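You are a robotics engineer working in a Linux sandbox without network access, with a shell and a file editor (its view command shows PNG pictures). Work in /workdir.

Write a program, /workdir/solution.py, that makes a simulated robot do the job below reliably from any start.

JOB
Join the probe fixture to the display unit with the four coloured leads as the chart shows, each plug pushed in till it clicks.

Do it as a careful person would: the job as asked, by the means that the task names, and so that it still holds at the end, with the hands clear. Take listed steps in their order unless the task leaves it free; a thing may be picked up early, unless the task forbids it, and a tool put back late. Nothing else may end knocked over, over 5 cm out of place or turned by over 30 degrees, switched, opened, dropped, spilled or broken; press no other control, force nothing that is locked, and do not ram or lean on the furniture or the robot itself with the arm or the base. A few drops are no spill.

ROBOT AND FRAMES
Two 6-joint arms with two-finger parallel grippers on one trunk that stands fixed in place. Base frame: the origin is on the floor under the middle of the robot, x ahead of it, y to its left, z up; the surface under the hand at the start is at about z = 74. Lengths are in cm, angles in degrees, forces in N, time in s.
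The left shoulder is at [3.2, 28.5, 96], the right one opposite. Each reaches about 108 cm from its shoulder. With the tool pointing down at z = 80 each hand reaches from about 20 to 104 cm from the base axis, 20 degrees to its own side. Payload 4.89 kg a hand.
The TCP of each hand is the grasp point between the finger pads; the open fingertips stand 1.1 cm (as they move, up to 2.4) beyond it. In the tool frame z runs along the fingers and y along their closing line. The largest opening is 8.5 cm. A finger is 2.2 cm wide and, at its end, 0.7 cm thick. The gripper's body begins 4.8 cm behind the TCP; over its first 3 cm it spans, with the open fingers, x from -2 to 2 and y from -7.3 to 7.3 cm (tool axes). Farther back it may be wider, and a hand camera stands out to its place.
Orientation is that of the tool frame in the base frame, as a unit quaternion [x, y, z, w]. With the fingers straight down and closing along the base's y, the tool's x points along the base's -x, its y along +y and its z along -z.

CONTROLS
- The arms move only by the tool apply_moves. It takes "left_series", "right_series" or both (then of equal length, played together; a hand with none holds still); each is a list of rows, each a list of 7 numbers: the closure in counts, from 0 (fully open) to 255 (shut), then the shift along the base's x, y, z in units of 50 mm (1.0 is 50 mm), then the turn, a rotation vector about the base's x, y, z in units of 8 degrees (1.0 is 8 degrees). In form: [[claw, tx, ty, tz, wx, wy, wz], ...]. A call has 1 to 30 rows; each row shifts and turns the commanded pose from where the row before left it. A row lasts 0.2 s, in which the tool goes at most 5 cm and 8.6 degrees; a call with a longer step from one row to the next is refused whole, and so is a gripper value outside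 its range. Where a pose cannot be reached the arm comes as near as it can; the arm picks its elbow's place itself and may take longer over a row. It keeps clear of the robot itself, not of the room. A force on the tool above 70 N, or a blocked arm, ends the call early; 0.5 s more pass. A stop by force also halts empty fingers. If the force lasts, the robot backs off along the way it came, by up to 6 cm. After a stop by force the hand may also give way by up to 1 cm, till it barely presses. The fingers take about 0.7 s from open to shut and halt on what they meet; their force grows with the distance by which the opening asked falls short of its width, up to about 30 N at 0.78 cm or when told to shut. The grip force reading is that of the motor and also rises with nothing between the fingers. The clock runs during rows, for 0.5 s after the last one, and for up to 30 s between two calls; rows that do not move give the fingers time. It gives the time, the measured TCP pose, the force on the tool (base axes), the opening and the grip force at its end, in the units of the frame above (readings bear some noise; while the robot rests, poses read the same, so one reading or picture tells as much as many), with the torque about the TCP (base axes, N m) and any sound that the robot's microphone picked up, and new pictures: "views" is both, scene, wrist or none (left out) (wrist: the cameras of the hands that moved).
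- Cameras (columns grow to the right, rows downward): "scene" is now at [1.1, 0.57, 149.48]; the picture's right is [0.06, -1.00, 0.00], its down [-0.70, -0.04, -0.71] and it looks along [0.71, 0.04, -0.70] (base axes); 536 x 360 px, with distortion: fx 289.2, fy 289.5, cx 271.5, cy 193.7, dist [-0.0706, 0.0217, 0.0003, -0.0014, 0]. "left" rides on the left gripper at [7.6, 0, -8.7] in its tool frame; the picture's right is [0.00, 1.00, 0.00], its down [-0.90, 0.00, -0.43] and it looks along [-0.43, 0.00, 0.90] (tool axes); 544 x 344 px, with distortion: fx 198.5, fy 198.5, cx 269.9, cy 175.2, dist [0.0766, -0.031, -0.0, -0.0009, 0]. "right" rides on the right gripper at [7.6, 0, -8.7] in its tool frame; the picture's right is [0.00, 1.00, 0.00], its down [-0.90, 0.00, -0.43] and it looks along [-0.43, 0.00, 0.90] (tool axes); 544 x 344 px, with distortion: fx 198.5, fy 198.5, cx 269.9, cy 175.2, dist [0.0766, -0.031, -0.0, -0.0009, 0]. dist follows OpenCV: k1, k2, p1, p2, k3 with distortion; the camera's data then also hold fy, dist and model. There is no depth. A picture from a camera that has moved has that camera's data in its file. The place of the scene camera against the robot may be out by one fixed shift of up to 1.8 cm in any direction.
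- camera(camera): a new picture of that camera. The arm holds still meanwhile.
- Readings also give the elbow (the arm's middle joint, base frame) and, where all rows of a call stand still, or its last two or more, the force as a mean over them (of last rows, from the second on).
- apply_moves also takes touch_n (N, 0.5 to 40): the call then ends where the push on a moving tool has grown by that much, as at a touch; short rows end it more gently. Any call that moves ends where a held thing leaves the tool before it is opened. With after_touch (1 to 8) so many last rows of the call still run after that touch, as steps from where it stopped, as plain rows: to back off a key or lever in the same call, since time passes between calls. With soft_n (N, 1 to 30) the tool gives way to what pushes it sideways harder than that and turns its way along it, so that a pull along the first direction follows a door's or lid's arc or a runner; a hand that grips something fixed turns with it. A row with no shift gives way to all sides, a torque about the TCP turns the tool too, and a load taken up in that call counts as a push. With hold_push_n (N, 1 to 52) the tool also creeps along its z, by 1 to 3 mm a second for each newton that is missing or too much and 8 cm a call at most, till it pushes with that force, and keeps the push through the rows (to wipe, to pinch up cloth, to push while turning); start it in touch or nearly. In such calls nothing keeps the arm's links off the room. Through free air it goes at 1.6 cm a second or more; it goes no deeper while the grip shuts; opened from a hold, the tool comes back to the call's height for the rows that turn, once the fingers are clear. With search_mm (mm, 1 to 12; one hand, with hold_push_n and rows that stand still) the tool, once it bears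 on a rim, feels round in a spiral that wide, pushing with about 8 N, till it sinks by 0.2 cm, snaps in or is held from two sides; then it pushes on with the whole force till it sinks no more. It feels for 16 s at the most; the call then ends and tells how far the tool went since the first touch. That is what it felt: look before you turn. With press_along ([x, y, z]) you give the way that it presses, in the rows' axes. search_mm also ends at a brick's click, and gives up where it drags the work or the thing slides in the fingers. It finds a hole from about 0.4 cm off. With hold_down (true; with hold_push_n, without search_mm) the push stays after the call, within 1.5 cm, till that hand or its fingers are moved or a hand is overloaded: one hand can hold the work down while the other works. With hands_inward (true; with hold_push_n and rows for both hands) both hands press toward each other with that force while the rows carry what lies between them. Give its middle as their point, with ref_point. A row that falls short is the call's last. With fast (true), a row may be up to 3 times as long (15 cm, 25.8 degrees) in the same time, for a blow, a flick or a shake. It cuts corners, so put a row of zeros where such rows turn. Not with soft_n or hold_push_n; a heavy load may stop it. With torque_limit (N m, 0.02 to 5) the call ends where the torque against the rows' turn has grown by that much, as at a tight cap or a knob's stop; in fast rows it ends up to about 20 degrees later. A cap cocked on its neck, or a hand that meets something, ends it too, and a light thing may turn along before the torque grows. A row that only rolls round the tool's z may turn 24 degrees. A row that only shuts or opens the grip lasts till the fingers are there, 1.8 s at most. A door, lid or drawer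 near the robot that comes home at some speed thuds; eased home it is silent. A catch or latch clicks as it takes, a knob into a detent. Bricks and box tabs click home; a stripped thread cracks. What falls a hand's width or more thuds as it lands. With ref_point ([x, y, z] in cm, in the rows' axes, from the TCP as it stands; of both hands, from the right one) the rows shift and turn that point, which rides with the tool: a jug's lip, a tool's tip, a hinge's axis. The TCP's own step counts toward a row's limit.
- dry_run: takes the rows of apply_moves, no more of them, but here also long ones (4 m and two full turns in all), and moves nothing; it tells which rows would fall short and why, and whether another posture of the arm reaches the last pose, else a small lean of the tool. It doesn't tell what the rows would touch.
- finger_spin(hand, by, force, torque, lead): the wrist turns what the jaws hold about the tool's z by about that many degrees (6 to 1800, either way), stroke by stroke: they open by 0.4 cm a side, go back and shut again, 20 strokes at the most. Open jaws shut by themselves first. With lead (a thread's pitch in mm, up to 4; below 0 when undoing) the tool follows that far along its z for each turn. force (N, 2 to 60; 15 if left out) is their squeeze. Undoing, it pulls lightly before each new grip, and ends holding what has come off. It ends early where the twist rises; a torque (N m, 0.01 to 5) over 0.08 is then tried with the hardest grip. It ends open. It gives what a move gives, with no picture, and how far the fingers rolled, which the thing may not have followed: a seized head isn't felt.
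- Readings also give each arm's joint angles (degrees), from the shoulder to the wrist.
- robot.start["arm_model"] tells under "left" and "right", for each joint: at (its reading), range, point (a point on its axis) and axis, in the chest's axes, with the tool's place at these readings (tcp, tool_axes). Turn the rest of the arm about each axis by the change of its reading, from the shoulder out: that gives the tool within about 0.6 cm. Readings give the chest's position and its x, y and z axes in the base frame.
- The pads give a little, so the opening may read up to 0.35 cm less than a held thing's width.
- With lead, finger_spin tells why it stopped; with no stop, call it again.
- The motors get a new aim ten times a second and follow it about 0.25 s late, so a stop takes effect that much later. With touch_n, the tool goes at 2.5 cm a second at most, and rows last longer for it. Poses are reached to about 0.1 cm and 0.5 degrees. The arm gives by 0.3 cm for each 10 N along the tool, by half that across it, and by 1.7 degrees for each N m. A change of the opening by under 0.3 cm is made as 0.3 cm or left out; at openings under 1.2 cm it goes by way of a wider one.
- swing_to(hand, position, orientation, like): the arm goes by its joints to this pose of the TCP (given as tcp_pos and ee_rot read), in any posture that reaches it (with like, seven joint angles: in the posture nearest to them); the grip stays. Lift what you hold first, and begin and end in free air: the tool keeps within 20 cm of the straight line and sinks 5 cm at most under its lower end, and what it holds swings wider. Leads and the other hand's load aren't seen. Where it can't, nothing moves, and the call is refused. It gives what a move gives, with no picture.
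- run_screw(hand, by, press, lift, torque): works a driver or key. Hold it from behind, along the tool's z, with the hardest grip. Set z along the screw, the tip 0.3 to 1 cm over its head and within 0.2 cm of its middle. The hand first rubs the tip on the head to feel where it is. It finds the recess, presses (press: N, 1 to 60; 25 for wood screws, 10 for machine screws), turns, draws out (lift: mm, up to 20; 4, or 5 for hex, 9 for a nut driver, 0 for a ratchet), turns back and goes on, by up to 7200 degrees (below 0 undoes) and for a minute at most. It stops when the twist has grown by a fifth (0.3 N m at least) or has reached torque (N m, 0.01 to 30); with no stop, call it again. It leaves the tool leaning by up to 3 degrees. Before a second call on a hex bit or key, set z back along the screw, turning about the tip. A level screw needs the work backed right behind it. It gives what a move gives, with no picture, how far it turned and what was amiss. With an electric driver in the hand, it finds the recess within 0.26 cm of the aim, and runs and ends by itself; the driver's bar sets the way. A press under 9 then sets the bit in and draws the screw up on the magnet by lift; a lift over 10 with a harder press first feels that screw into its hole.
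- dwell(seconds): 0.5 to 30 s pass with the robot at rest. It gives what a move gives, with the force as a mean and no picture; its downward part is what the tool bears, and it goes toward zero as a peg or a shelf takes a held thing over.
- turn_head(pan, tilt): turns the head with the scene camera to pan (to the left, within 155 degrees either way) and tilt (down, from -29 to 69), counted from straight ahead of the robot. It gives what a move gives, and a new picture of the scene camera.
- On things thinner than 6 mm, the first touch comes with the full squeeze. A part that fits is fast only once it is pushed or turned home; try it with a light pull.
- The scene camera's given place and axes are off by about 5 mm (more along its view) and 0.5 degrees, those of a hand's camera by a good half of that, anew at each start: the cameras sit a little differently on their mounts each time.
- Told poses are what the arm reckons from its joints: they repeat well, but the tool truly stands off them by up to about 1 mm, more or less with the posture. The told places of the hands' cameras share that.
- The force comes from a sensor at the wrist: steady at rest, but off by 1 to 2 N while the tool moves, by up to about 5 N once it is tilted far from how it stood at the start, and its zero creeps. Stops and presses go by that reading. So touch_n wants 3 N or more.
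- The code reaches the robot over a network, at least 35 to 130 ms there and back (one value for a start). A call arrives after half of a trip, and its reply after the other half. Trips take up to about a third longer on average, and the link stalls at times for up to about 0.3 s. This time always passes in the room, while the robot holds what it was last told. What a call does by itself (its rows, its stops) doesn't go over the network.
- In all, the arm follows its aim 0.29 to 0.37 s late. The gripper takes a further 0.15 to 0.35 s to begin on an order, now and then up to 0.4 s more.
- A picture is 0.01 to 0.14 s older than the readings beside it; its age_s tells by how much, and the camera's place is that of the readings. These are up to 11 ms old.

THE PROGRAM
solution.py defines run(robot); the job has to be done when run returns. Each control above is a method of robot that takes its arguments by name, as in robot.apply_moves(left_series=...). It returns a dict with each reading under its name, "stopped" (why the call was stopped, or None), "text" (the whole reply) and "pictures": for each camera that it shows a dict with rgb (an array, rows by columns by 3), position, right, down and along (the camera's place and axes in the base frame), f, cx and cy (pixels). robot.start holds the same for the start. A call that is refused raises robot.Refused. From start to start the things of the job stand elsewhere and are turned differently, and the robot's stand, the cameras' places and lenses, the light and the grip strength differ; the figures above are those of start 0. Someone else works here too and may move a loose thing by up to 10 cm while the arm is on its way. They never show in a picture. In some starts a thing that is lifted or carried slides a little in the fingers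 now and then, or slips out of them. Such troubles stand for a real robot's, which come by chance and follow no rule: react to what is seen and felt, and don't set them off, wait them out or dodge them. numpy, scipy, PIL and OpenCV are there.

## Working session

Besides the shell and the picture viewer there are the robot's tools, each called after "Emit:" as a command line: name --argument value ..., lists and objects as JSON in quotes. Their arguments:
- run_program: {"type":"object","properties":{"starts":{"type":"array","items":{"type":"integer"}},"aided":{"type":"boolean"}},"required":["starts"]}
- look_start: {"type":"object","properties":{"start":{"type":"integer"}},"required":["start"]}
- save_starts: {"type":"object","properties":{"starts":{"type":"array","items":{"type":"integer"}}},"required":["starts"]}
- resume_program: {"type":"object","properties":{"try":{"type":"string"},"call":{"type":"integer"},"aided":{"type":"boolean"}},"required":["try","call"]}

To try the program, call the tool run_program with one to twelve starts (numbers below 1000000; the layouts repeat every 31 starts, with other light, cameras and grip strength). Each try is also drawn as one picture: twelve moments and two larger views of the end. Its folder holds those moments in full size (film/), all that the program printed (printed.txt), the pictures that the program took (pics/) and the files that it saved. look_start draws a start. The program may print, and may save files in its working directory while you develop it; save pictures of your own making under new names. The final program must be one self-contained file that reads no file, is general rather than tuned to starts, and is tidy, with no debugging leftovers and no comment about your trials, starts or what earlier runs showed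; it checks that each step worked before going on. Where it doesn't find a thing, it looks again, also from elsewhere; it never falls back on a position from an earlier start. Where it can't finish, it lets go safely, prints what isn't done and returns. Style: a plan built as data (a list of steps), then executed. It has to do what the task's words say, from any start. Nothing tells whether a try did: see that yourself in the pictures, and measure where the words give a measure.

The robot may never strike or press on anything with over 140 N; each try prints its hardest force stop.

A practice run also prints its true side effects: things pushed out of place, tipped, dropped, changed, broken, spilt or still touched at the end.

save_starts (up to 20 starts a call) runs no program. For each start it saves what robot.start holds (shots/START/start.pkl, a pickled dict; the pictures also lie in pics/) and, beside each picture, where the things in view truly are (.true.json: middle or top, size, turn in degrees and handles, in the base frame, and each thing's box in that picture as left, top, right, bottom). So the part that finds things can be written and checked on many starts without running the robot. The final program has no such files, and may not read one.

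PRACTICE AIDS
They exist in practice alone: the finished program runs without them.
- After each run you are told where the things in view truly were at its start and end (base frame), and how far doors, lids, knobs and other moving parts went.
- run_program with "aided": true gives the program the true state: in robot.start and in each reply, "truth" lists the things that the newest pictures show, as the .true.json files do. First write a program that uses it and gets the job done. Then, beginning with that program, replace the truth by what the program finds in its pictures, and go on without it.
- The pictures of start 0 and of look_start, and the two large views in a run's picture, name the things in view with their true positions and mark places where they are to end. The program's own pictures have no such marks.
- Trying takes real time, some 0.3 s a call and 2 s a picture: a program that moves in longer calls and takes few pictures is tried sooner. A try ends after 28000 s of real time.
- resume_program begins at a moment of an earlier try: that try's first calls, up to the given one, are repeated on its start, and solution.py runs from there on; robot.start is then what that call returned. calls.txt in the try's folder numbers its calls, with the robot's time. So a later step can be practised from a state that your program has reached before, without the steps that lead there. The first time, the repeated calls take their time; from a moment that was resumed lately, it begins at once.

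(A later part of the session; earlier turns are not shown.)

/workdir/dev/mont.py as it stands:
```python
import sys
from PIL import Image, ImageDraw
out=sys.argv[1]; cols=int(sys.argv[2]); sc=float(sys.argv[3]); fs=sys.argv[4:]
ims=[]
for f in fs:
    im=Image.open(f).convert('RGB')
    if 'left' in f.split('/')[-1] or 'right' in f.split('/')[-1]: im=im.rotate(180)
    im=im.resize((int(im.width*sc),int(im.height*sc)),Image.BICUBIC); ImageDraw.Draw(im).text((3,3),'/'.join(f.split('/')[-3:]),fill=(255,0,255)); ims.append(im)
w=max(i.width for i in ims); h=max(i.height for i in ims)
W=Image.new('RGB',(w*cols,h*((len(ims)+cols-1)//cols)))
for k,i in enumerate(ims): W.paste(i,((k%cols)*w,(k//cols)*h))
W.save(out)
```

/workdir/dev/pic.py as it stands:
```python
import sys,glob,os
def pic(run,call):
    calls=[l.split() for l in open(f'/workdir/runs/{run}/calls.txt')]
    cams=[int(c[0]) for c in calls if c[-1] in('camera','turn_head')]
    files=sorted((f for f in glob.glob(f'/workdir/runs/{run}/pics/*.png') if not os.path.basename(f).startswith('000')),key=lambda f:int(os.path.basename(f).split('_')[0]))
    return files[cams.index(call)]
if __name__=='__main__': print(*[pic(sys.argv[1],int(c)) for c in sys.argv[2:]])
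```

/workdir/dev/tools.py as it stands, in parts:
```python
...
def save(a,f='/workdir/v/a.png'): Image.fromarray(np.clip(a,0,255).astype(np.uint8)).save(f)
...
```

View /workdir/v/e31.png

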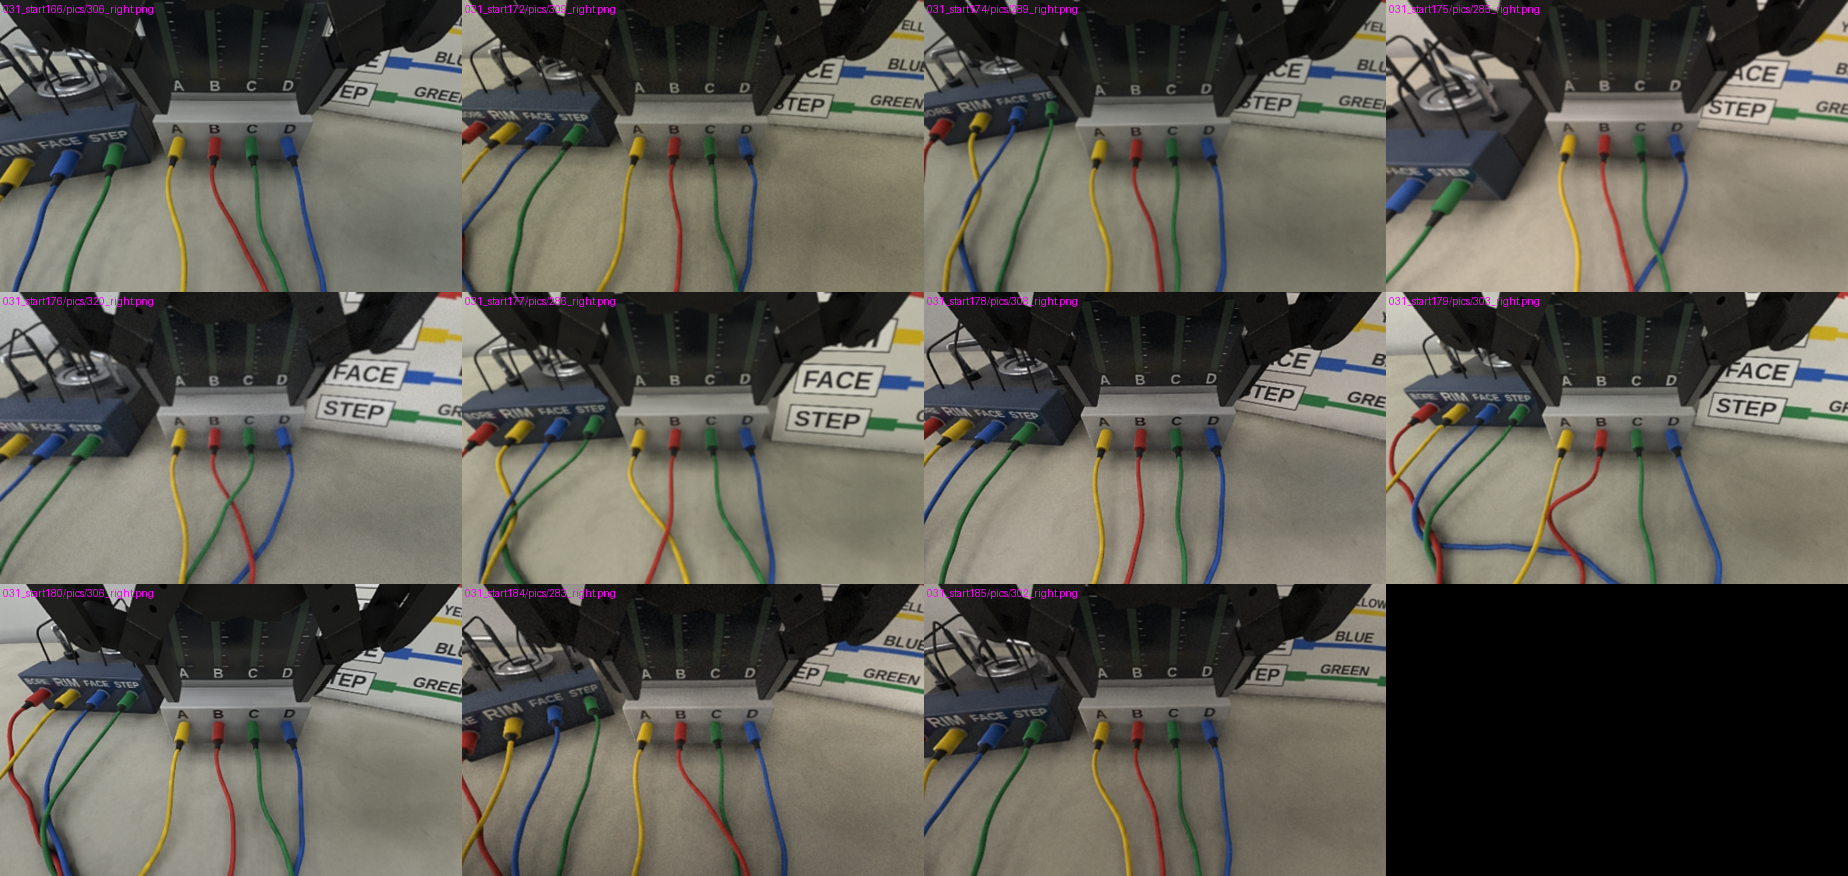

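Emit:
run_program --starts '[181,182,183,173,155,156,157,158,159,160]'

```text
start 181: the program ran to its end; ended at 456 s after 274 calls; force stops 0; side effects: none; picture: runs/032_start181/film.png
truly, at the start (base frame, cm): red lead middle [63.8, -5.0, 74.3]; red plug middle [63.7, 24.6, 74.7], turned -3.0 degrees; red plug middle [64.4, -34.5, 74.7], turned 1.0 degrees; yellow lead middle [65.8, 12.0, 74.4]; yellow plug middle [68.7, 40.9, 74.7], turned 2.0 degrees; yellow plug middle [59.0, -16.2, 74.7], turned 173.0 degrees; blue lead middle [73.6, 6.4, 74.3]; blue plug middle [74.0, 35.9, 74.7], turned 180.0 degrees; blue plug middle [74.0, -23.2, 74.7], turned 0.0 degrees; green lead middle [59.1, 2.9, 74.3]; green plug middle [61.4, 32.4, 74.7], turned 175.0 degrees; green plug middle [56.8, -26.5, 74.7], turned -4.0 degrees
truly, at the end (base frame, cm): red lead middle [67.1, 3.8, 75.9]; red plug middle [80.8, 20.8, 78.0], turned -19.0 degrees; red plug middle [80.6, -5.3, 78.0], turned 92.0 degrees; yellow lead middle [66.9, 3.9, 75.9]; yellow plug middle [81.6, 16.3, 78.0], turned 99.0 degrees; yellow plug middle [80.6, -0.7, 78.0], turned 93.0 degrees; blue lead middle [67.6, -1.1, 75.6]; blue plug middle [82.3, 11.8, 78.0], turned 99.0 degrees; blue plug middle [80.7, -14.5, 78.0], turned 93.0 degrees; green lead middle [66.7, -2.0, 75.8]; green plug middle [83.1, 7.2, 78.0], turned -58.0 degrees; green plug middle [80.7, -9.9, 78.0], turned 139.0 degrees; display unit middle [88.6, -7.5, 83.2], turned -89.0 degrees
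All four leads are plugged in as the chart shows.

start 182: the program ran to its end; ended at 476 s after 285 calls; force stops 0; side effects: none; picture: runs/032_start182/film.png
truly, at the start (base frame, cm): red lead middle [60.5, -18.6, 74.3]; red plug middle [56.5, 10.7, 74.7], turned 8.0 degrees; red plug middle [64.5, -47.9, 74.7], turned 8.0 degrees; yellow lead middle [46.6, -8.3, 74.3]; yellow plug middle [47.1, 21.3, 74.7], turned 0.0 degrees; yellow plug middle [46.4, -37.8, 74.7], turned -1.0 degrees; blue lead middle [62.4, -1.1, 74.4]; blue plug middle [61.9, 28.4, 74.7], turned -178.0 degrees; blue plug middle [63.7, -30.6, 74.7], turned 3.0 degrees; green lead middle [61.2, -3.9, 74.3]; green plug middle [54.8, 24.9, 74.7], turned -168.0 degrees; green plug middle [67.7, -32.7, 74.7], turned 13.0 degrees
truly, at the end (base frame, cm): red lead middle [57.9, -3.0, 75.7]; red plug middle [72.1, 14.6, 78.0], turned 87.0 degrees; red plug middle [70.6, -15.3, 78.0], turned -90.0 degrees; yellow lead middle [56.6, -0.1, 75.8]; yellow plug middle [72.3, 10.0, 78.0], turned -56.0 degrees; yellow plug middle [70.6, -10.7, 78.0], turned 136.0 degrees; blue lead middle [58.4, -8.0, 75.5]; blue plug middle [72.6, 5.4, 78.0], turned 93.0 degrees; blue plug middle [70.7, -24.5, 78.0], turned 93.0 degrees; green lead middle [57.0, -9.8, 75.7]; green plug middle [72.9, 0.8, 78.0], turned -68.0 degrees; green plug middle [70.7, -19.9, 78.0], turned 108.0 degrees; display unit middle [78.6, -17.5, 83.2], turned -89.0 degrees
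All four leads are plugged in as the chart shows.

start 183: the program ran to its end; ended at 578 s after 333 calls; force stops 0; side effects: none; picture: runs/032_start183/film.png
truly, at the start (base frame, cm): red lead middle [66.9, 8.7, 74.3]; red plug middle [71.1, 38.0, 74.7], turned -8.0 degrees; red plug middle [62.6, -20.5, 74.7], turned -8.0 degrees; yellow lead middle [57.5, 3.8, 74.4]; yellow plug middle [62.7, 32.7, 74.7], turned 169.0 degrees; yellow plug middle [50.8, -24.8, 74.7], turned -16.0 degrees; blue lead middle [69.0, -13.1, 74.3]; blue plug middle [74.0, 16.0, 74.7], turned 171.0 degrees; blue plug middle [64.6, -42.4, 74.7], turned -9.0 degrees; green lead middle [53.6, -4.5, 74.3]; green plug middle [55.4, 24.9, 74.7], turned 175.0 degrees; green plug middle [53.9, -33.8, 74.7], turned -8.0 degrees
truly, at the end (base frame, cm): red lead middle [64.8, -1.3, 75.7]; red plug middle [80.3, 15.5, 78.0], turned -72.0 degrees; red plug middle [75.6, -10.3, 78.0], turned -91.0 degrees; yellow lead middle [64.1, -0.1, 75.8]; yellow plug middle [81.6, 11.1, 78.0], turned 105.0 degrees; yellow plug middle [75.6, -5.7, 78.0], turned 93.0 degrees; blue lead middle [66.6, -9.0, 75.4]; blue plug middle [82.9, 6.7, 78.0], turned 105.0 degrees; blue plug middle [75.7, -19.5, 78.0], turned -91.0 degrees; green lead middle [65.0, -5.8, 75.8]; green plug middle [84.2, 2.3, 78.0], turned -72.0 degrees; green plug middle [75.6, -14.9, 78.0], turned 116.0 degrees; wiring chart middle [82.7, -44.9, 87.3], turned -91.0 degrees; display unit middle [83.6, -12.5, 83.2], turned -90.0 degrees
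join blue: the blue plug was lost at its socket
All four leads are plugged in as the chart shows.

start 173: the program ran to its end; ended at 521 s after 302 calls; force stops 0; side effects: none; picture: runs/032_start173/film.png
truly, at the start (base frame, cm): red lead middle [73.0, 3.7, 74.3]; red plug middle [74.4, 33.2, 74.7], turned -2.0 degrees; red plug middle [71.7, -25.7, 74.7], turned 2.0 degrees; yellow lead middle [55.5, -2.3, 74.3]; yellow plug middle [49.8, 26.7, 74.7], turned 12.0 degrees; yellow plug middle [61.5, -31.3, 74.7], turned 11.0 degrees; blue lead middle [72.3, -8.1, 74.4]; blue plug middle [70.1, 21.3, 74.7], turned -176.0 degrees; blue plug middle [74.7, -37.5, 74.7], turned 4.0 degrees; green lead middle [58.9, 9.7, 74.4]; green plug middle [60.7, 39.2, 74.7], turned -4.0 degrees; green plug middle [56.4, -19.7, 74.7], turned 174.0 degrees
truly, at the end (base frame, cm): red lead middle [63.5, -3.2, 76.3]; red plug middle [76.5, 13.5, 78.0], turned 97.0 degrees; red plug middle [75.6, -10.2, 78.0], turned -89.0 degrees; yellow lead middle [62.7, -1.6, 75.9]; yellow plug middle [79.0, 9.6, 78.0], turned 66.0 degrees; yellow plug middle [75.5, -5.6, 78.0], turned 111.0 degrees; blue lead middle [64.9, -10.1, 75.5]; blue plug middle [81.4, 5.7, 78.0], turned 121.0 degrees; blue plug middle [75.6, -19.4, 78.0], turned 92.0 degrees; green lead middle [65.1, -6.9, 75.8]; green plug middle [83.9, 1.8, 78.0], turned -58.0 degrees; green plug middle [75.6, -14.8, 78.0], turned -92.0 degrees; display unit middle [83.5, -12.5, 83.2], turned -90.0 degrees
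All four leads are plugged in as the chart shows.

start 155: the program ran to its end; ended at 492 s after 302 calls; force stops 0; side effects: none; picture: runs/032_start155/film.png
truly, at the start (base frame, cm): red lead middle [72.3, -10.7, 74.4]; red plug middle [78.6, 18.1, 74.7], turned -15.0 degrees; red plug middle [66.0, -39.6, 74.7], turned 168.0 degrees; yellow lead middle [64.3, 12.4, 74.5]; yellow plug middle [64.5, 41.6, 74.7], turned 176.0 degrees; yellow plug middle [65.6, -17.0, 74.7], turned -2.0 degrees; blue lead middle [75.7, 0.2, 74.3]; blue plug middle [80.5, 29.2, 74.7], turned 168.0 degrees; blue plug middle [71.4, -29.0, 74.7], turned -9.0 degrees; green lead middle [65.1, 5.2, 74.3]; green plug middle [70.6, 33.9, 74.7], turned 170.0 degrees; green plug middle [59.2, -23.5, 74.7], turned 171.0 degrees
truly, at the end (base frame, cm): red lead middle [65.8, -0.8, 75.8]; red plug middle [80.5, 17.6, 78.0], turned -79.0 degrees; red plug middle [75.6, -10.3, 78.0], turned -92.0 degrees; yellow lead middle [64.4, -0.3, 75.7]; yellow plug middle [81.2, 13.0, 78.0], turned 97.0 degrees; yellow plug middle [75.5, -5.7, 78.0], turned 93.0 degrees; blue lead middle [64.8, -5.5, 75.5]; blue plug middle [81.8, 8.5, 77.9], turned 95.0 degrees; blue plug middle [75.6, -19.4, 78.0], turned 93.0 degrees; green lead middle [64.7, -4.1, 75.8]; green plug middle [82.5, 3.9, 78.0], turned -81.0 degrees; green plug middle [75.6, -14.8, 78.0], turned -91.0 degrees; display unit middle [83.5, -12.5, 83.2], turned -90.0 degrees
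All four leads are plugged in as the chart shows.

start 156: the program ran to its end; ended at 475 s after 282 calls; force stops 0; side effects: none; picture: runs/032_start156/film.png
truly, at the start (base frame, cm): red lead middle [77.6, 6.9, 74.3]; red plug middle [80.8, 36.3, 74.7], turned -6.0 degrees; red plug middle [74.5, -22.4, 74.7], turned -6.0 degrees; yellow lead middle [65.1, 17.6, 74.6]; yellow plug middle [71.7, 46.2, 74.7], turned 164.0 degrees; yellow plug middle [59.9, -11.4, 74.7], turned -15.0 degrees; blue lead middle [81.2, 20.8, 74.3]; blue plug middle [83.9, 50.3, 74.7], turned 175.0 degrees; blue plug middle [79.2, -8.7, 74.7], turned -4.0 degrees; green lead middle [67.3, 8.1, 74.3]; green plug middle [67.4, 37.3, 74.7], turned -2.0 degrees; green plug middle [65.5, -21.2, 74.7], turned 179.0 degrees
truly, at the end (base frame, cm): red lead middle [75.9, 9.1, 75.9]; red plug middle [88.7, 28.1, 78.0], turned -63.0 degrees; red plug middle [85.6, 4.7, 78.0], turned -90.0 degrees; yellow lead middle [73.9, 12.5, 75.8]; yellow plug middle [90.7, 23.9, 78.0], turned 116.0 degrees; yellow plug middle [85.6, 9.3, 78.0], turned 93.0 degrees; blue lead middle [74.9, 6.9, 75.8]; blue plug middle [92.8, 19.8, 78.0], turned 115.0 degrees; blue plug middle [85.7, -4.5, 78.0], turned 92.0 degrees; green lead middle [75.7, 6.5, 75.9]; green plug middle [94.9, 15.7, 78.0], turned -63.0 degrees; green plug middle [85.7, 0.1, 78.0], turned 92.0 degrees; display unit middle [93.6, 2.5, 83.2], turned -90.0 degrees; wiring chart middle [95.8, -31.5, 87.3], turned -100.0 degrees
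All four leads are plugged in as the chart shows.

start 157: the program ran to its end; ended at 415 s after 251 calls; force stops 0; side effects: none; picture: runs/032_start157/film.png
truly, at the start (base frame, cm): red lead middle [79.5, 23.3, 74.3]; red plug middle [79.3, 52.9, 74.7], turned 1.0 degrees; red plug middle [79.8, -6.2, 74.7], turned 1.0 degrees; yellow lead middle [61.1, 19.0, 74.3]; yellow plug middle [62.3, 48.6, 74.7], turned -2.0 degrees; yellow plug middle [60.2, -10.5, 74.7], turned -2.0 degrees; blue lead middle [73.1, 6.2, 74.3]; blue plug middle [70.0, 35.6, 74.7], turned -173.0 degrees; blue plug middle [76.9, -23.1, 74.7], turned 7.0 degrees; green lead middle [64.9, 9.3, 74.3]; green plug middle [63.8, 38.9, 74.7], turned -178.0 degrees; green plug middle [66.1, -20.2, 74.7], turned 3.0 degrees
truly, at the end (base frame, cm): red lead middle [69.2, 13.0, 75.7]; red plug middle [79.3, 30.8, 78.0], turned 70.0 degrees; red plug middle [85.6, 4.7, 78.0], turned -128.0 degrees; yellow lead middle [68.8, 12.8, 75.8]; yellow plug middle [79.9, 26.2, 78.0], turned 90.0 degrees; yellow plug middle [85.6, 9.3, 78.0], turned 105.0 degrees; blue lead middle [69.2, 8.0, 75.6]; blue plug middle [80.6, 21.7, 78.0], turned 97.0 degrees; blue plug middle [85.7, -4.5, 78.0], turned 93.0 degrees; green lead middle [68.6, 6.2, 75.8]; green plug middle [81.3, 17.1, 78.0], turned -63.0 degrees; green plug middle [85.7, 0.1, 78.0], turned 127.0 degrees
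All four leads are plugged in as the chart shows.

start 158: the program ran to its end; ended at 514 s after 283 calls; force stops 0; side effects: none; picture: runs/032_start158/film.png
truly, at the start (base frame, cm): red lead middle [77.1, 18.3, 74.3]; red plug middle [77.2, 47.8, 74.7], turned 0.0 degrees; red plug middle [77.0, -11.3, 74.7], turned 0.0 degrees; yellow lead middle [63.8, 23.8, 74.3]; yellow plug middle [64.2, 53.2, 74.7], turned 0.0 degrees; yellow plug middle [66.0, -4.7, 74.8], turned -149.0 degrees; blue lead middle [74.8, 4.9, 74.3]; blue plug middle [73.8, 34.4, 74.7], turned -177.0 degrees; blue plug middle [76.5, -24.7, 74.7], turned 3.0 degrees; green lead middle [62.8, 1.8, 74.4]; green plug middle [61.8, 30.5, 74.7], turned -18.0 degrees; green plug middle [66.4, -27.4, 74.7], turned -174.0 degrees
truly, at the end (base frame, cm): red lead middle [66.7, 5.7, 75.8]; red plug middle [77.8, 24.6, 78.0], turned -66.0 degrees; red plug middle [80.6, -0.3, 78.0], turned -90.0 degrees; yellow lead middle [66.0, 6.9, 75.9]; yellow plug middle [79.6, 20.4, 78.0], turned -63.0 degrees; yellow plug middle [80.6, 4.3, 78.0], turned -92.0 degrees; blue lead middle [67.1, 2.5, 75.7]; blue plug middle [81.4, 16.2, 78.0], turned 113.0 degrees; blue plug middle [80.7, -9.5, 78.0], turned 92.0 degrees; green lead middle [67.0, 0.8, 75.8]; green plug middle [83.2, 11.9, 78.0], turned -66.0 degrees; green plug middle [80.7, -4.9, 78.0], turned -91.0 degrees; display unit middle [88.6, -2.5, 83.2], turned -89.0 degrees
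All four leads are plugged in as the chart shows.

start 159: the program ran to its end; ended at 415 s after 259 calls; force stops 0; side effects: none; picture: runs/032_start159/film.png
truly, at the start (base frame, cm): red lead middle [66.9, -0.9, 74.4]; red plug middle [68.3, 28.6, 74.7], turned -2.0 degrees; red plug middle [65.5, -30.4, 75.2], turned -91.0 degrees; yellow lead middle [62.3, -9.8, 74.3]; yellow plug middle [57.3, 19.2, 74.7], turned -172.0 degrees; yellow plug middle [68.0, -38.6, 74.7], turned 10.0 degrees; blue lead middle [73.4, -5.4, 74.3]; blue plug middle [73.3, 24.1, 74.7], turned -179.0 degrees; blue plug middle [74.1, -35.0, 74.7], turned 1.0 degrees; green lead middle [64.3, 5.5, 74.5]; green plug middle [64.1, 34.7, 74.7], turned -2.0 degrees; green plug middle [61.2, -23.7, 74.7], turned 175.0 degrees
truly, at the end (base frame, cm): red lead middle [66.0, 2.2, 75.7]; red plug middle [78.1, 18.8, 77.9], turned 79.0 degrees; red plug middle [80.6, -10.3, 78.0], turned 92.0 degrees; yellow lead middle [64.9, 1.4, 75.7]; yellow plug middle [77.4, 14.2, 78.0], turned 68.0 degrees; yellow plug middle [80.6, -5.7, 78.0], turned 93.0 degrees; blue lead middle [65.6, -2.9, 75.6]; blue plug middle [76.8, 9.7, 78.0], turned 79.0 degrees; blue plug middle [80.6, -19.5, 78.0], turned 92.0 degrees; green lead middle [64.5, -1.5, 75.9]; green plug middle [76.1, 5.2, 78.0], turned -96.0 degrees; green plug middle [80.6, -14.9, 78.0], turned -91.0 degrees
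All four leads are plugged in as the chart shows.

start 160: the program ran to its end; ended at 496 s after 306 calls; force stops 0; side effects: none; picture: runs/032_start160/film.png
truly, at the start (base frame, cm): red lead middle [71.2, 12.2, 74.3]; red plug middle [67.6, 41.6, 74.7], turned 8.0 degrees; red plug middle [74.8, -17.1, 74.7], turned 3.0 degrees; yellow lead middle [69.1, -5.8, 74.3]; yellow plug middle [64.3, 23.4, 74.7], turned 127.0 degrees; yellow plug middle [74.3, -34.9, 74.7], turned 10.0 degrees; blue lead middle [73.4, 0.6, 74.4]; blue plug middle [76.4, 29.8, 74.7], turned 175.0 degrees; blue plug middle [70.1, -28.5, 74.7], turned -2.0 degrees; green lead middle [63.2, 5.6, 74.3]; green plug middle [63.5, 35.1, 74.7], turned 179.0 degrees; green plug middle [63.0, -24.0, 74.7], turned 0.0 degrees
truly, at the end (base frame, cm): red lead middle [71.5, 5.4, 75.7]; red plug middle [88.8, 21.5, 78.0], turned 73.0 degrees; red plug middle [80.5, -5.2, 78.0], turned 92.0 degrees; yellow lead middle [71.2, 5.1, 75.5]; yellow plug middle [89.2, 16.9, 78.0], turned -75.0 degrees; yellow plug middle [80.5, -0.6, 78.0], turned -92.0 degrees; blue lead middle [71.3, 1.6, 75.8]; blue plug middle [89.6, 12.3, 78.0], turned 95.0 degrees; blue plug middle [80.5, -14.4, 78.0], turned 93.0 degrees; green lead middle [70.5, -1.3, 76.0]; green plug middle [90.1, 7.7, 78.0], turned -81.0 degrees; green plug middle [80.6, -9.8, 78.0], turned 91.0 degrees; display unit middle [88.5, -7.5, 83.2], turned -90.0 degrees
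All four leads are plugged in as the chart shows.
```

```bash
cd /workdir; awk '$1>=124 && $1<=175{printf "%s:%s:%s ", $1, $2, substr($4,1,3)}' runs/032_start183/calls.txt; c=$(grep camera runs/032_start183/calls.txt | awk '$1>=125 && $1<=172{print $1}' | tr '\n' ' '); echo; echo $c; set -- $c; python dev/mont.py v/lost.png 4 0.85 $(python dev/pic.py 032_start183 $1 $2 $3 $4 $5 $6 $7 $8)
```

```text
124:184.4:app 125:187.4:app 126:190.3:app 127:191.9:app 128:193.5:app 129:196.6:app 130:203.3:app 131:203.4:cam 132:209.2:app 133:209.3:dry 134:213.7:app 135:216.5:app 136:217.6:app 137:217.7:cam 138:219.2:app 139:220.2:app 140:222.9:app 141:223.8:app 142:227.5:app 143:228.5:app 144:230.1:app 145:231.7:app 146:234.1:app 147:236.3:app 148:236.4:cam 149:240.7:app 150:240.8:cam 151:243.7:app 152:247.0:app 153:247.1:cam 154:249.5:app 155:250.6:app 156:250.7:cam 157:250.8:cam 158:252.5:app 159:252.6:cam 160:252.8:cam 161:253.1:dry 162:255.5:app 163:255.6:cam 164:255.9:dry 165:258.0:app 166:259.4:app 167:262.1:app 168:263.7:app 169:268.2:app 170:269.8:app 171:271.4:app 172:273.5:app 173:273.6:cam 174:273.7:cam 175:274.0:dry 
131 137 148 150 153 156 157 159 160 163
```

View /workdir/v/lost.png

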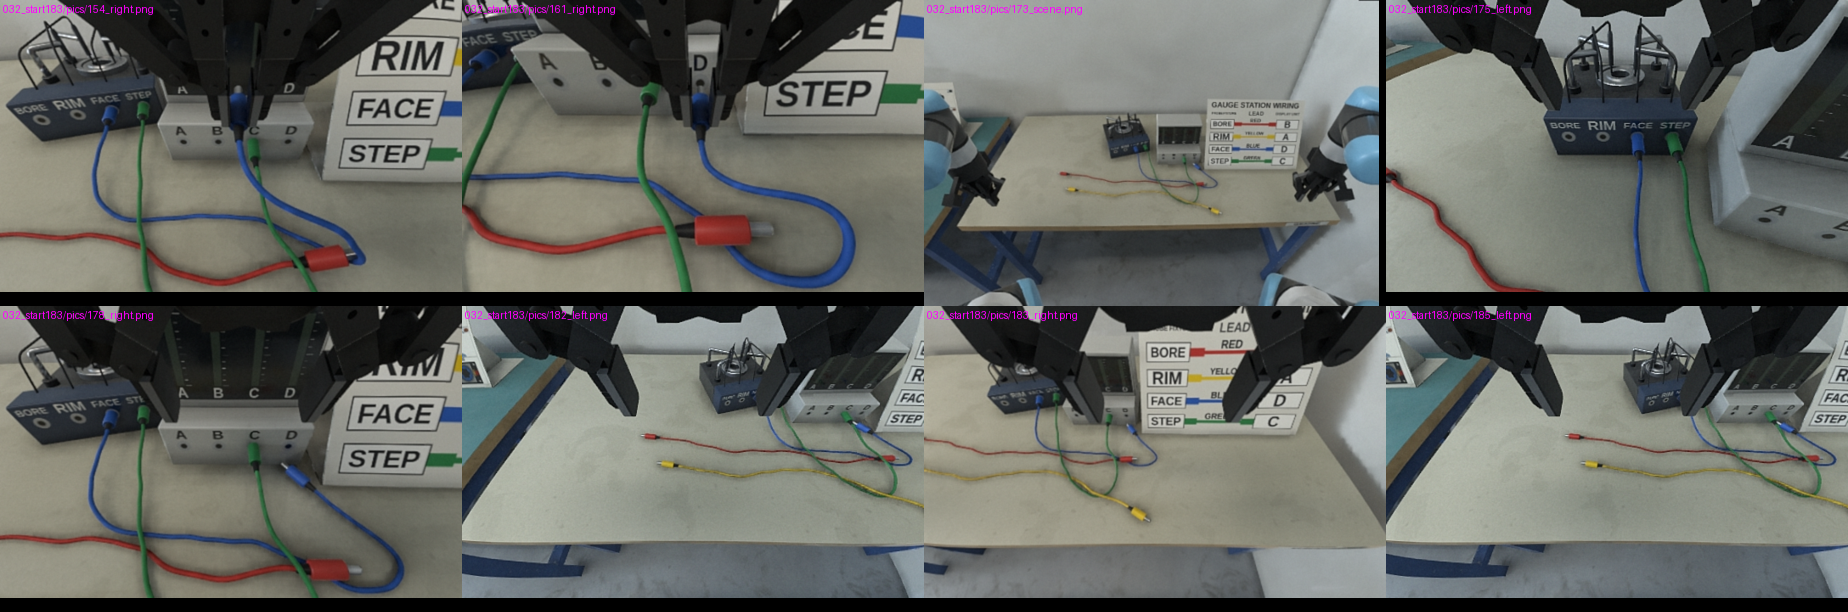

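Emit:
run_program --starts '[161,162,163,164,165,167,168,169,170,171]'

```text
start 161: the program ran to its end; ended at 454 s after 272 calls; force stops 0; side effects: none; picture: runs/033_start161/film.png
truly, at the start (base frame, cm): red lead middle [65.6, -7.1, 74.3]; red plug middle [68.8, 22.2, 74.7], turned -6.0 degrees; red plug middle [62.4, -36.5, 74.7], turned -6.0 degrees; yellow lead middle [50.7, -0.8, 74.3]; yellow plug middle [48.7, 28.7, 74.7], turned 4.0 degrees; yellow plug middle [52.9, -30.2, 74.7], turned 4.0 degrees; blue lead middle [76.0, 16.5, 74.3]; blue plug middle [82.3, 45.3, 74.7], turned 168.0 degrees; blue plug middle [70.4, -12.6, 74.7], turned -12.0 degrees; green lead middle [56.6, 10.9, 74.3]; green plug middle [57.7, 40.4, 74.7], turned 177.0 degrees; green plug middle [55.5, -18.6, 74.7], turned -2.0 degrees
truly, at the end (base frame, cm): red lead middle [63.9, 2.7, 75.7]; red plug middle [78.5, 19.8, 78.0], turned 61.0 degrees; red plug middle [75.6, -5.3, 78.0], turned 149.0 degrees; yellow lead middle [62.6, 8.0, 75.7]; yellow plug middle [79.4, 15.3, 78.0], turned -8.0 degrees; yellow plug middle [75.6, -0.7, 78.0], turned 93.0 degrees; blue lead middle [63.7, -1.1, 75.7]; blue plug middle [80.3, 10.7, 78.0], turned 99.0 degrees; blue plug middle [75.7, -14.5, 78.0], turned 93.0 degrees; green lead middle [63.3, -0.8, 75.9]; green plug middle [81.1, 6.2, 78.0], turned -78.0 degrees; green plug middle [75.6, -9.9, 78.0], turned 98.0 degrees; display unit middle [83.6, -7.5, 83.2], turned -89.0 degrees
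All four leads are plugged in as the chart shows.

start 162: the program ran to its end; ended at 440 s after 270 calls; force stops 0; side effects: none; picture: runs/033_start162/film.png
truly, at the start (base frame, cm): red lead middle [69.2, -12.3, 74.3]; red plug middle [69.8, 17.2, 74.7], turned -1.0 degrees; red plug middle [68.7, -41.9, 74.7], turned -1.0 degrees; yellow lead middle [63.6, 7.1, 74.3]; yellow plug middle [63.4, 36.7, 74.7], turned -180.0 degrees; yellow plug middle [64.2, -22.4, 74.7], turned -1.0 degrees; blue lead middle [78.0, -2.1, 74.3]; blue plug middle [82.9, 27.0, 74.7], turned 171.0 degrees; blue plug middle [73.7, -31.3, 74.7], turned -9.0 degrees; green lead middle [64.7, -2.4, 74.6]; green plug middle [66.3, 27.0, 74.7], turned -172.0 degrees; green plug middle [61.0, -31.8, 74.7], turned -6.0 degrees
truly, at the end (base frame, cm): red lead middle [70.1, 0.1, 75.6]; red plug middle [81.4, 17.9, 78.0], turned -66.0 degrees; red plug middle [85.6, -10.3, 78.0], turned -92.0 degrees; yellow lead middle [69.9, -1.1, 75.7]; yellow plug middle [81.8, 13.4, 78.0], turned -49.0 degrees; yellow plug middle [85.6, -5.8, 78.0], turned 131.0 degrees; blue lead middle [71.0, -3.6, 75.5]; blue plug middle [82.2, 8.8, 78.0], turned 94.0 degrees; blue plug middle [85.8, -19.5, 78.0], turned 92.0 degrees; green lead middle [69.6, -6.4, 76.1]; green plug middle [82.6, 4.2, 78.0], turned 95.0 degrees; green plug middle [85.7, -14.9, 78.0], turned 91.0 degrees
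All four leads are plugged in as the chart shows.

start 163: the program ran to its end; ended at 443 s after 272 calls; force stops 0; side effects: none; picture: runs/033_start163/film.png
truly, at the start (base frame, cm): red lead middle [59.8, -6.0, 74.3]; red plug middle [55.1, 23.1, 74.7], turned 9.0 degrees; red plug middle [64.5, -35.1, 74.7], turned 10.0 degrees; yellow lead middle [48.9, -2.8, 74.3]; yellow plug middle [44.9, 26.5, 74.7], turned 8.0 degrees; yellow plug middle [53.0, -32.0, 74.7], turned 8.0 degrees; blue lead middle [67.4, 8.2, 74.3]; blue plug middle [71.2, 37.3, 74.7], turned 172.0 degrees; blue plug middle [71.1, -20.1, 74.7], turned 26.0 degrees; green lead middle [50.2, 10.1, 74.3]; green plug middle [47.3, 39.5, 74.7], turned -175.0 degrees; green plug middle [53.3, -19.3, 74.7], turned 6.0 degrees
truly, at the end (base frame, cm): red lead middle [60.1, 10.2, 75.5]; red plug middle [76.4, 24.7, 78.0], turned -83.0 degrees; red plug middle [70.6, -5.3, 78.0], turned 130.0 degrees; yellow lead middle [58.6, 11.8, 75.7]; yellow plug middle [75.5, 20.2, 78.0], turned -27.0 degrees; yellow plug middle [70.5, -0.6, 78.0], turned 101.0 degrees; blue lead middle [59.5, 2.5, 75.4]; blue plug middle [74.6, 15.6, 78.0], turned 77.0 degrees; blue plug middle [70.6, -14.4, 78.0], turned 93.0 degrees; green lead middle [57.6, 1.9, 75.7]; green plug middle [73.7, 11.1, 78.0], turned 39.0 degrees; green plug middle [70.6, -9.8, 78.0], turned -110.0 degrees; display unit middle [78.5, -7.5, 83.2], turned -90.0 degrees
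All four leads are plugged in as the chart shows.

start 164: the program ran to its end; ended at 523 s after 300 calls; force stops 0; side effects: none; picture: runs/033_start164/film.png
truly, at the start (base frame, cm): red lead middle [66.1, -4.1, 74.4]; red plug middle [76.2, 22.9, 74.7], turned -36.0 degrees; red plug middle [61.4, -33.1, 74.7], turned 173.0 degrees; yellow lead middle [58.8, 6.9, 74.3]; yellow plug middle [59.0, 36.5, 74.7], turned 0.0 degrees; yellow plug middle [58.7, -22.6, 74.7], turned 0.0 degrees; blue lead middle [78.2, 8.9, 74.3]; blue plug middle [79.5, 38.4, 74.7], turned 178.0 degrees; blue plug middle [77.6, -20.7, 74.7], turned -2.0 degrees; green lead middle [69.3, 12.8, 74.3]; green plug middle [68.6, 42.3, 74.7], turned 2.0 degrees; green plug middle [70.0, -16.8, 74.7], turned 2.0 degrees
truly, at the end (base frame, cm): red lead middle [68.4, 2.7, 75.8]; red plug middle [77.9, 20.9, 78.0], turned -72.0 degrees; red plug middle [85.6, -5.3, 78.0], turned 93.0 degrees; yellow lead middle [67.4, 5.8, 75.8]; yellow plug middle [79.0, 16.4, 78.0], turned 73.0 degrees; yellow plug middle [85.5, -0.7, 77.9], turned 145.0 degrees; blue lead middle [69.1, -1.9, 75.5]; blue plug middle [80.1, 12.0, 78.0], turned 104.0 degrees; blue plug middle [85.6, -14.5, 78.0], turned 92.0 degrees; green lead middle [68.8, -4.0, 75.6]; green plug middle [81.3, 7.5, 78.0], turned -74.0 degrees; green plug middle [85.6, -9.9, 78.0], turned 111.0 degrees
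All four leads are plugged in as the chart shows.

start 165: the program ran to its end; ended at 467 s after 281 calls; force stops 0; side effects: none; picture: runs/033_start165/film.png
truly, at the start (base frame, cm): red lead middle [77.9, 6.1, 74.3]; red plug middle [78.8, 35.7, 74.7], turned -1.0 degrees; red plug middle [77.0, -23.4, 74.7], turned -1.0 degrees; yellow lead middle [61.2, 10.0, 74.3]; yellow plug middle [67.8, 38.8, 74.7], turned -12.0 degrees; yellow plug middle [54.9, -18.9, 74.7], turned -12.0 degrees; blue lead middle [70.7, -3.6, 74.3]; blue plug middle [73.6, 25.8, 74.7], turned 175.0 degrees; blue plug middle [68.4, -33.1, 74.7], turned -5.0 degrees; green lead middle [65.6, -13.6, 74.4]; green plug middle [60.3, 15.5, 74.7], turned -170.0 degrees; green plug middle [71.3, -42.6, 74.7], turned 10.0 degrees
truly, at the end (base frame, cm): red lead middle [67.4, 0.0, 75.5]; red plug middle [77.2, 18.2, 78.0], turned 93.0 degrees; red plug middle [80.6, -10.3, 78.0], turned 91.0 degrees; yellow lead middle [64.2, 3.1, 75.8]; yellow plug middle [77.6, 13.6, 78.0], turned -67.0 degrees; yellow plug middle [80.5, -5.7, 77.9], turned 144.0 degrees; blue lead middle [65.5, -5.3, 75.5]; blue plug middle [78.1, 9.1, 78.0], turned -84.0 degrees; blue plug middle [80.6, -19.5, 77.9], turned -93.0 degrees; green lead middle [64.9, -7.3, 75.6]; green plug middle [78.5, 4.5, 78.0], turned 94.0 degrees; green plug middle [80.6, -14.9, 78.0], turned 94.0 degrees
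All four leads are plugged in as the chart shows.

start 167: the program ran to its end; ended at 448 s after 267 calls; force stops 0; side effects: none; picture: runs/033_start167/film.png
truly, at the start (base frame, cm): red lead middle [78.2, 21.2, 74.3]; red plug middle [73.5, 50.3, 74.7], turned 9.0 degrees; red plug middle [82.8, -8.0, 74.7], turned -173.0 degrees; yellow lead middle [60.5, 6.7, 74.3]; yellow plug middle [62.1, 36.2, 74.7], turned -2.0 degrees; yellow plug middle [59.2, -22.8, 74.7], turned -3.0 degrees; blue lead middle [76.1, 1.0, 74.4]; blue plug middle [78.9, 30.3, 74.7], turned 178.0 degrees; blue plug middle [74.2, -28.5, 74.7], turned -4.0 degrees; green lead middle [68.5, 9.7, 74.3]; green plug middle [69.2, 39.2, 74.7], turned 178.0 degrees; green plug middle [67.8, -19.8, 74.7], turned -1.0 degrees
truly, at the end (base frame, cm): red lead middle [76.2, 11.7, 75.5]; red plug middle [91.9, 26.8, 78.0], turned 91.0 degrees; red plug middle [85.7, -0.4, 78.0], turned 92.0 degrees; yellow lead middle [74.2, 14.7, 75.6]; yellow plug middle [92.2, 22.2, 78.0], turned 49.0 degrees; yellow plug middle [85.6, 4.3, 78.0], turned 108.0 degrees; blue lead middle [75.4, 4.2, 75.8]; blue plug middle [92.5, 17.6, 78.0], turned 92.0 degrees; blue plug middle [85.8, -9.5, 78.0], turned 93.0 degrees; green lead middle [74.3, 5.0, 75.7]; green plug middle [92.8, 13.0, 78.0], turned -81.0 degrees; green plug middle [85.7, -4.9, 78.0], turned -104.0 degrees; display unit middle [93.6, -2.5, 83.2], turned -89.0 degrees
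All four leads are plugged in as the chart shows.

start 168: the program ran to its end; ended at 467 s after 265 calls; force stops 0; side effects: none; picture: runs/033_start168/film.png
truly, at the start (base frame, cm): red lead middle [66.3, -0.8, 74.3]; red plug middle [64.4, 28.7, 74.7], turned 4.0 degrees; red plug middle [68.1, -30.2, 74.7], turned 4.0 degrees; yellow lead middle [55.7, 22.1, 74.4]; yellow plug middle [61.3, 51.0, 74.7], turned 173.0 degrees; yellow plug middle [49.8, -6.3, 74.7], turned -5.0 degrees; blue lead middle [66.8, 8.6, 74.5]; blue plug middle [66.2, 38.1, 74.7], turned -178.0 degrees; blue plug middle [68.7, -20.8, 74.7], turned 2.0 degrees; green lead middle [55.1, 9.9, 74.3]; green plug middle [54.2, 39.2, 74.7], turned -10.0 degrees; green plug middle [55.8, -19.6, 74.7], turned -179.0 degrees; display unit middle [83.5, -2.5, 83.2], turned -90.0 degrees
truly, at the end (base frame, cm): red lead middle [64.5, 4.5, 76.0]; red plug middle [77.0, 23.5, 78.0], turned 123.0 degrees; red plug middle [75.6, -0.3, 78.0], turned 91.0 degrees; yellow lead middle [63.3, 8.0, 75.9]; yellow plug middle [79.6, 19.7, 78.0], turned 124.0 degrees; yellow plug middle [75.6, 4.3, 78.0], turned 91.0 degrees; blue lead middle [65.1, 1.2, 75.6]; blue plug middle [82.1, 15.9, 78.0], turned 122.0 degrees; blue plug middle [75.7, -9.5, 78.0], turned 93.0 degrees; green lead middle [65.9, 1.4, 75.9]; green plug middle [84.7, 12.1, 78.0], turned -56.0 degrees; green plug middle [75.6, -4.9, 78.0], turned -90.0 degrees; display unit middle [83.6, -2.5, 83.2], turned -90.0 degrees
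All four leads are plugged in as the chart shows.

start 169: the program ran to its end; ended at 495 s after 284 calls; force stops 0; side effects: none; picture: runs/033_start169/film.png
truly, at the start (base frame, cm): red lead middle [73.6, 15.8, 74.3]; red plug middle [78.7, 44.8, 74.7], turned -16.0 degrees; red plug middle [71.5, -13.6, 74.7], turned 177.0 degrees; yellow lead middle [65.0, 6.6, 74.3]; yellow plug middle [62.7, 36.0, 74.7], turned 5.0 degrees; yellow plug middle [67.6, -22.8, 74.7], turned 5.0 degrees; blue lead middle [81.7, 15.7, 74.3]; blue plug middle [81.8, 45.2, 74.7], turned -180.0 degrees; blue plug middle [82.3, -13.9, 74.7], turned 0.0 degrees; green lead middle [71.5, 25.7, 74.3]; green plug middle [76.0, 54.8, 74.7], turned 171.0 degrees; green plug middle [67.2, -3.6, 74.7], turned -6.0 degrees
truly, at the end (base frame, cm): red lead middle [71.4, 14.2, 75.7]; red plug middle [84.3, 31.8, 78.0], turned -12.0 degrees; red plug middle [85.6, 4.7, 78.0], turned 93.0 degrees; yellow lead middle [70.8, 16.8, 75.9]; yellow plug middle [85.9, 27.6, 78.0], turned 73.0 degrees; yellow plug middle [85.6, 9.3, 78.0], turned 93.0 degrees; blue lead middle [72.7, 8.8, 75.6]; blue plug middle [87.5, 23.2, 78.0], turned 108.0 degrees; blue plug middle [85.8, -4.5, 78.0], turned 93.0 degrees; green lead middle [72.5, 10.5, 75.9]; green plug middle [89.2, 19.0, 78.0], turned 108.0 degrees; green plug middle [85.7, 0.1, 78.0], turned 93.0 degrees; display unit middle [93.6, 2.5, 83.2], turned -89.0 degrees
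All four leads are plugged in as the chart shows.

start 170: the program ran to its end; ended at 474 s after 286 calls; force stops 0; side effects: none; picture: runs/033_start170/film.png
truly, at the start (base frame, cm): red lead middle [67.4, -5.3, 74.3]; red plug middle [71.8, 24.0, 74.7], turned -8.0 degrees; red plug middle [62.9, -34.5, 74.7], turned -8.0 degrees; yellow lead middle [56.2, -10.6, 74.6]; yellow plug middle [56.6, 18.8, 74.7], turned -170.0 degrees; yellow plug middle [55.9, -39.9, 74.7], turned 7.0 degrees; blue lead middle [73.4, 9.5, 74.3]; blue plug middle [75.5, 39.0, 74.7], turned 176.0 degrees; blue plug middle [71.9, -20.0, 74.7], turned -3.0 degrees; green lead middle [54.5, 3.3, 74.5]; green plug middle [51.2, 32.6, 74.7], turned -176.0 degrees; green plug middle [58.4, -25.9, 74.7], turned -3.0 degrees
truly, at the end (base frame, cm): red lead middle [60.7, 0.8, 75.5]; red plug middle [74.4, 15.2, 78.0], turned -7.0 degrees; red plug middle [75.6, -10.3, 78.0], turned 144.0 degrees; yellow lead middle [60.1, 0.4, 76.2]; yellow plug middle [74.8, 10.6, 78.0], turned 96.0 degrees; yellow plug middle [75.6, -5.7, 78.0], turned 91.0 degrees; blue lead middle [61.4, -5.4, 75.6]; blue plug middle [75.2, 6.0, 78.0], turned 93.0 degrees; blue plug middle [75.7, -19.5, 78.0], turned 92.0 degrees; green lead middle [61.2, -10.5, 75.8]; green plug middle [75.6, 1.4, 78.0], turned 93.0 degrees; green plug middle [75.7, -14.9, 78.0], turned 92.0 degrees; display unit middle [83.6, -12.5, 83.2], turned -89.0 degrees
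All four leads are plugged in as the chart shows.

start 171: the program ran to its end; ended at 432 s after 253 calls; force stops 0; side effects: none; picture: runs/033_start171/film.png
truly, at the start (base frame, cm): red lead middle [57.7, 1.8, 74.4]; red plug middle [62.5, 30.8, 74.7], turned -4.0 degrees; red plug middle [52.6, -27.3, 74.7], turned 170.0 degrees; yellow lead middle [51.2, 14.5, 74.3]; yellow plug middle [53.3, 43.9, 74.7], turned -4.0 degrees; yellow plug middle [49.3, -15.0, 74.7], turned -4.0 degrees; blue lead middle [64.2, 5.8, 74.4]; blue plug middle [67.3, 35.0, 74.7], turned 176.0 degrees; blue plug middle [62.6, -23.3, 74.7], turned 3.0 degrees; green lead middle [61.3, 16.6, 74.3]; green plug middle [57.1, 45.7, 74.7], turned 1.0 degrees; green plug middle [64.6, -12.6, 74.7], turned 0.0 degrees
truly, at the end (base frame, cm): red lead middle [64.3, 15.7, 75.6]; red plug middle [80.1, 30.0, 78.0], turned -95.0 degrees; red plug middle [75.6, -0.3, 78.0], turned -91.0 degrees; yellow lead middle [62.9, 15.4, 75.8]; yellow plug middle [79.6, 25.4, 78.0], turned -65.0 degrees; yellow plug middle [75.6, 4.3, 78.0], turned 142.0 degrees; blue lead middle [63.8, 7.4, 75.9]; blue plug middle [79.0, 20.8, 78.0], turned 82.0 degrees; blue plug middle [75.7, -9.5, 78.0], turned 92.0 degrees; green lead middle [62.5, 6.9, 75.7]; green plug middle [78.5, 16.3, 78.0], turned -79.0 degrees; green plug middle [75.6, -4.9, 78.0], turned 104.0 degrees; display unit middle [83.6, -2.5, 83.2], turned -90.0 degrees
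All four leads are plugged in as the chart shows.
```

```bash
cd /workdir; python - <<'EOF'
import glob,re
from PIL import Image, ImageDraw
runs=sorted(glob.glob('runs/03[123]_start*'),key=lambda d:int(d.split('start')[1]))
W,H=240,110
im=Image.new('RGB',(8*W,4*(150+H)))
for k,d in enumerate(runs):
    r=sorted(glob.glob(d+'/pics/*_right.png'),key=lambda f:int(f.split('/')[-1].split('_')[0]))
    x,y=k%8*W,k//8*(150+H)
    im.paste(Image.open(r[7]).crop((130,130,410,305)).resize((W,150)),(x,y))
    im.paste(Image.open(r[-1]).crop((0,85,390,215)).resize((W,80)),(x,y+150))
    ImageDraw.Draw(im).text((x+3,y+235),d.split('start')[1],fill='white')
im.save('v/all.png')
EOF
cmp solution.py dev/v5.py && cmp solution.py runs/033_start171/solution.py && cmp solution.py runs/031_start172/solution.py && echo same file; cat runs/03[123]_start*/printed.txt | sort | uniq -c
```

```text
same file
     31 All four leads are plugged in as the chart shows.
      1 join blue: the blue plug was lost at its socket
```

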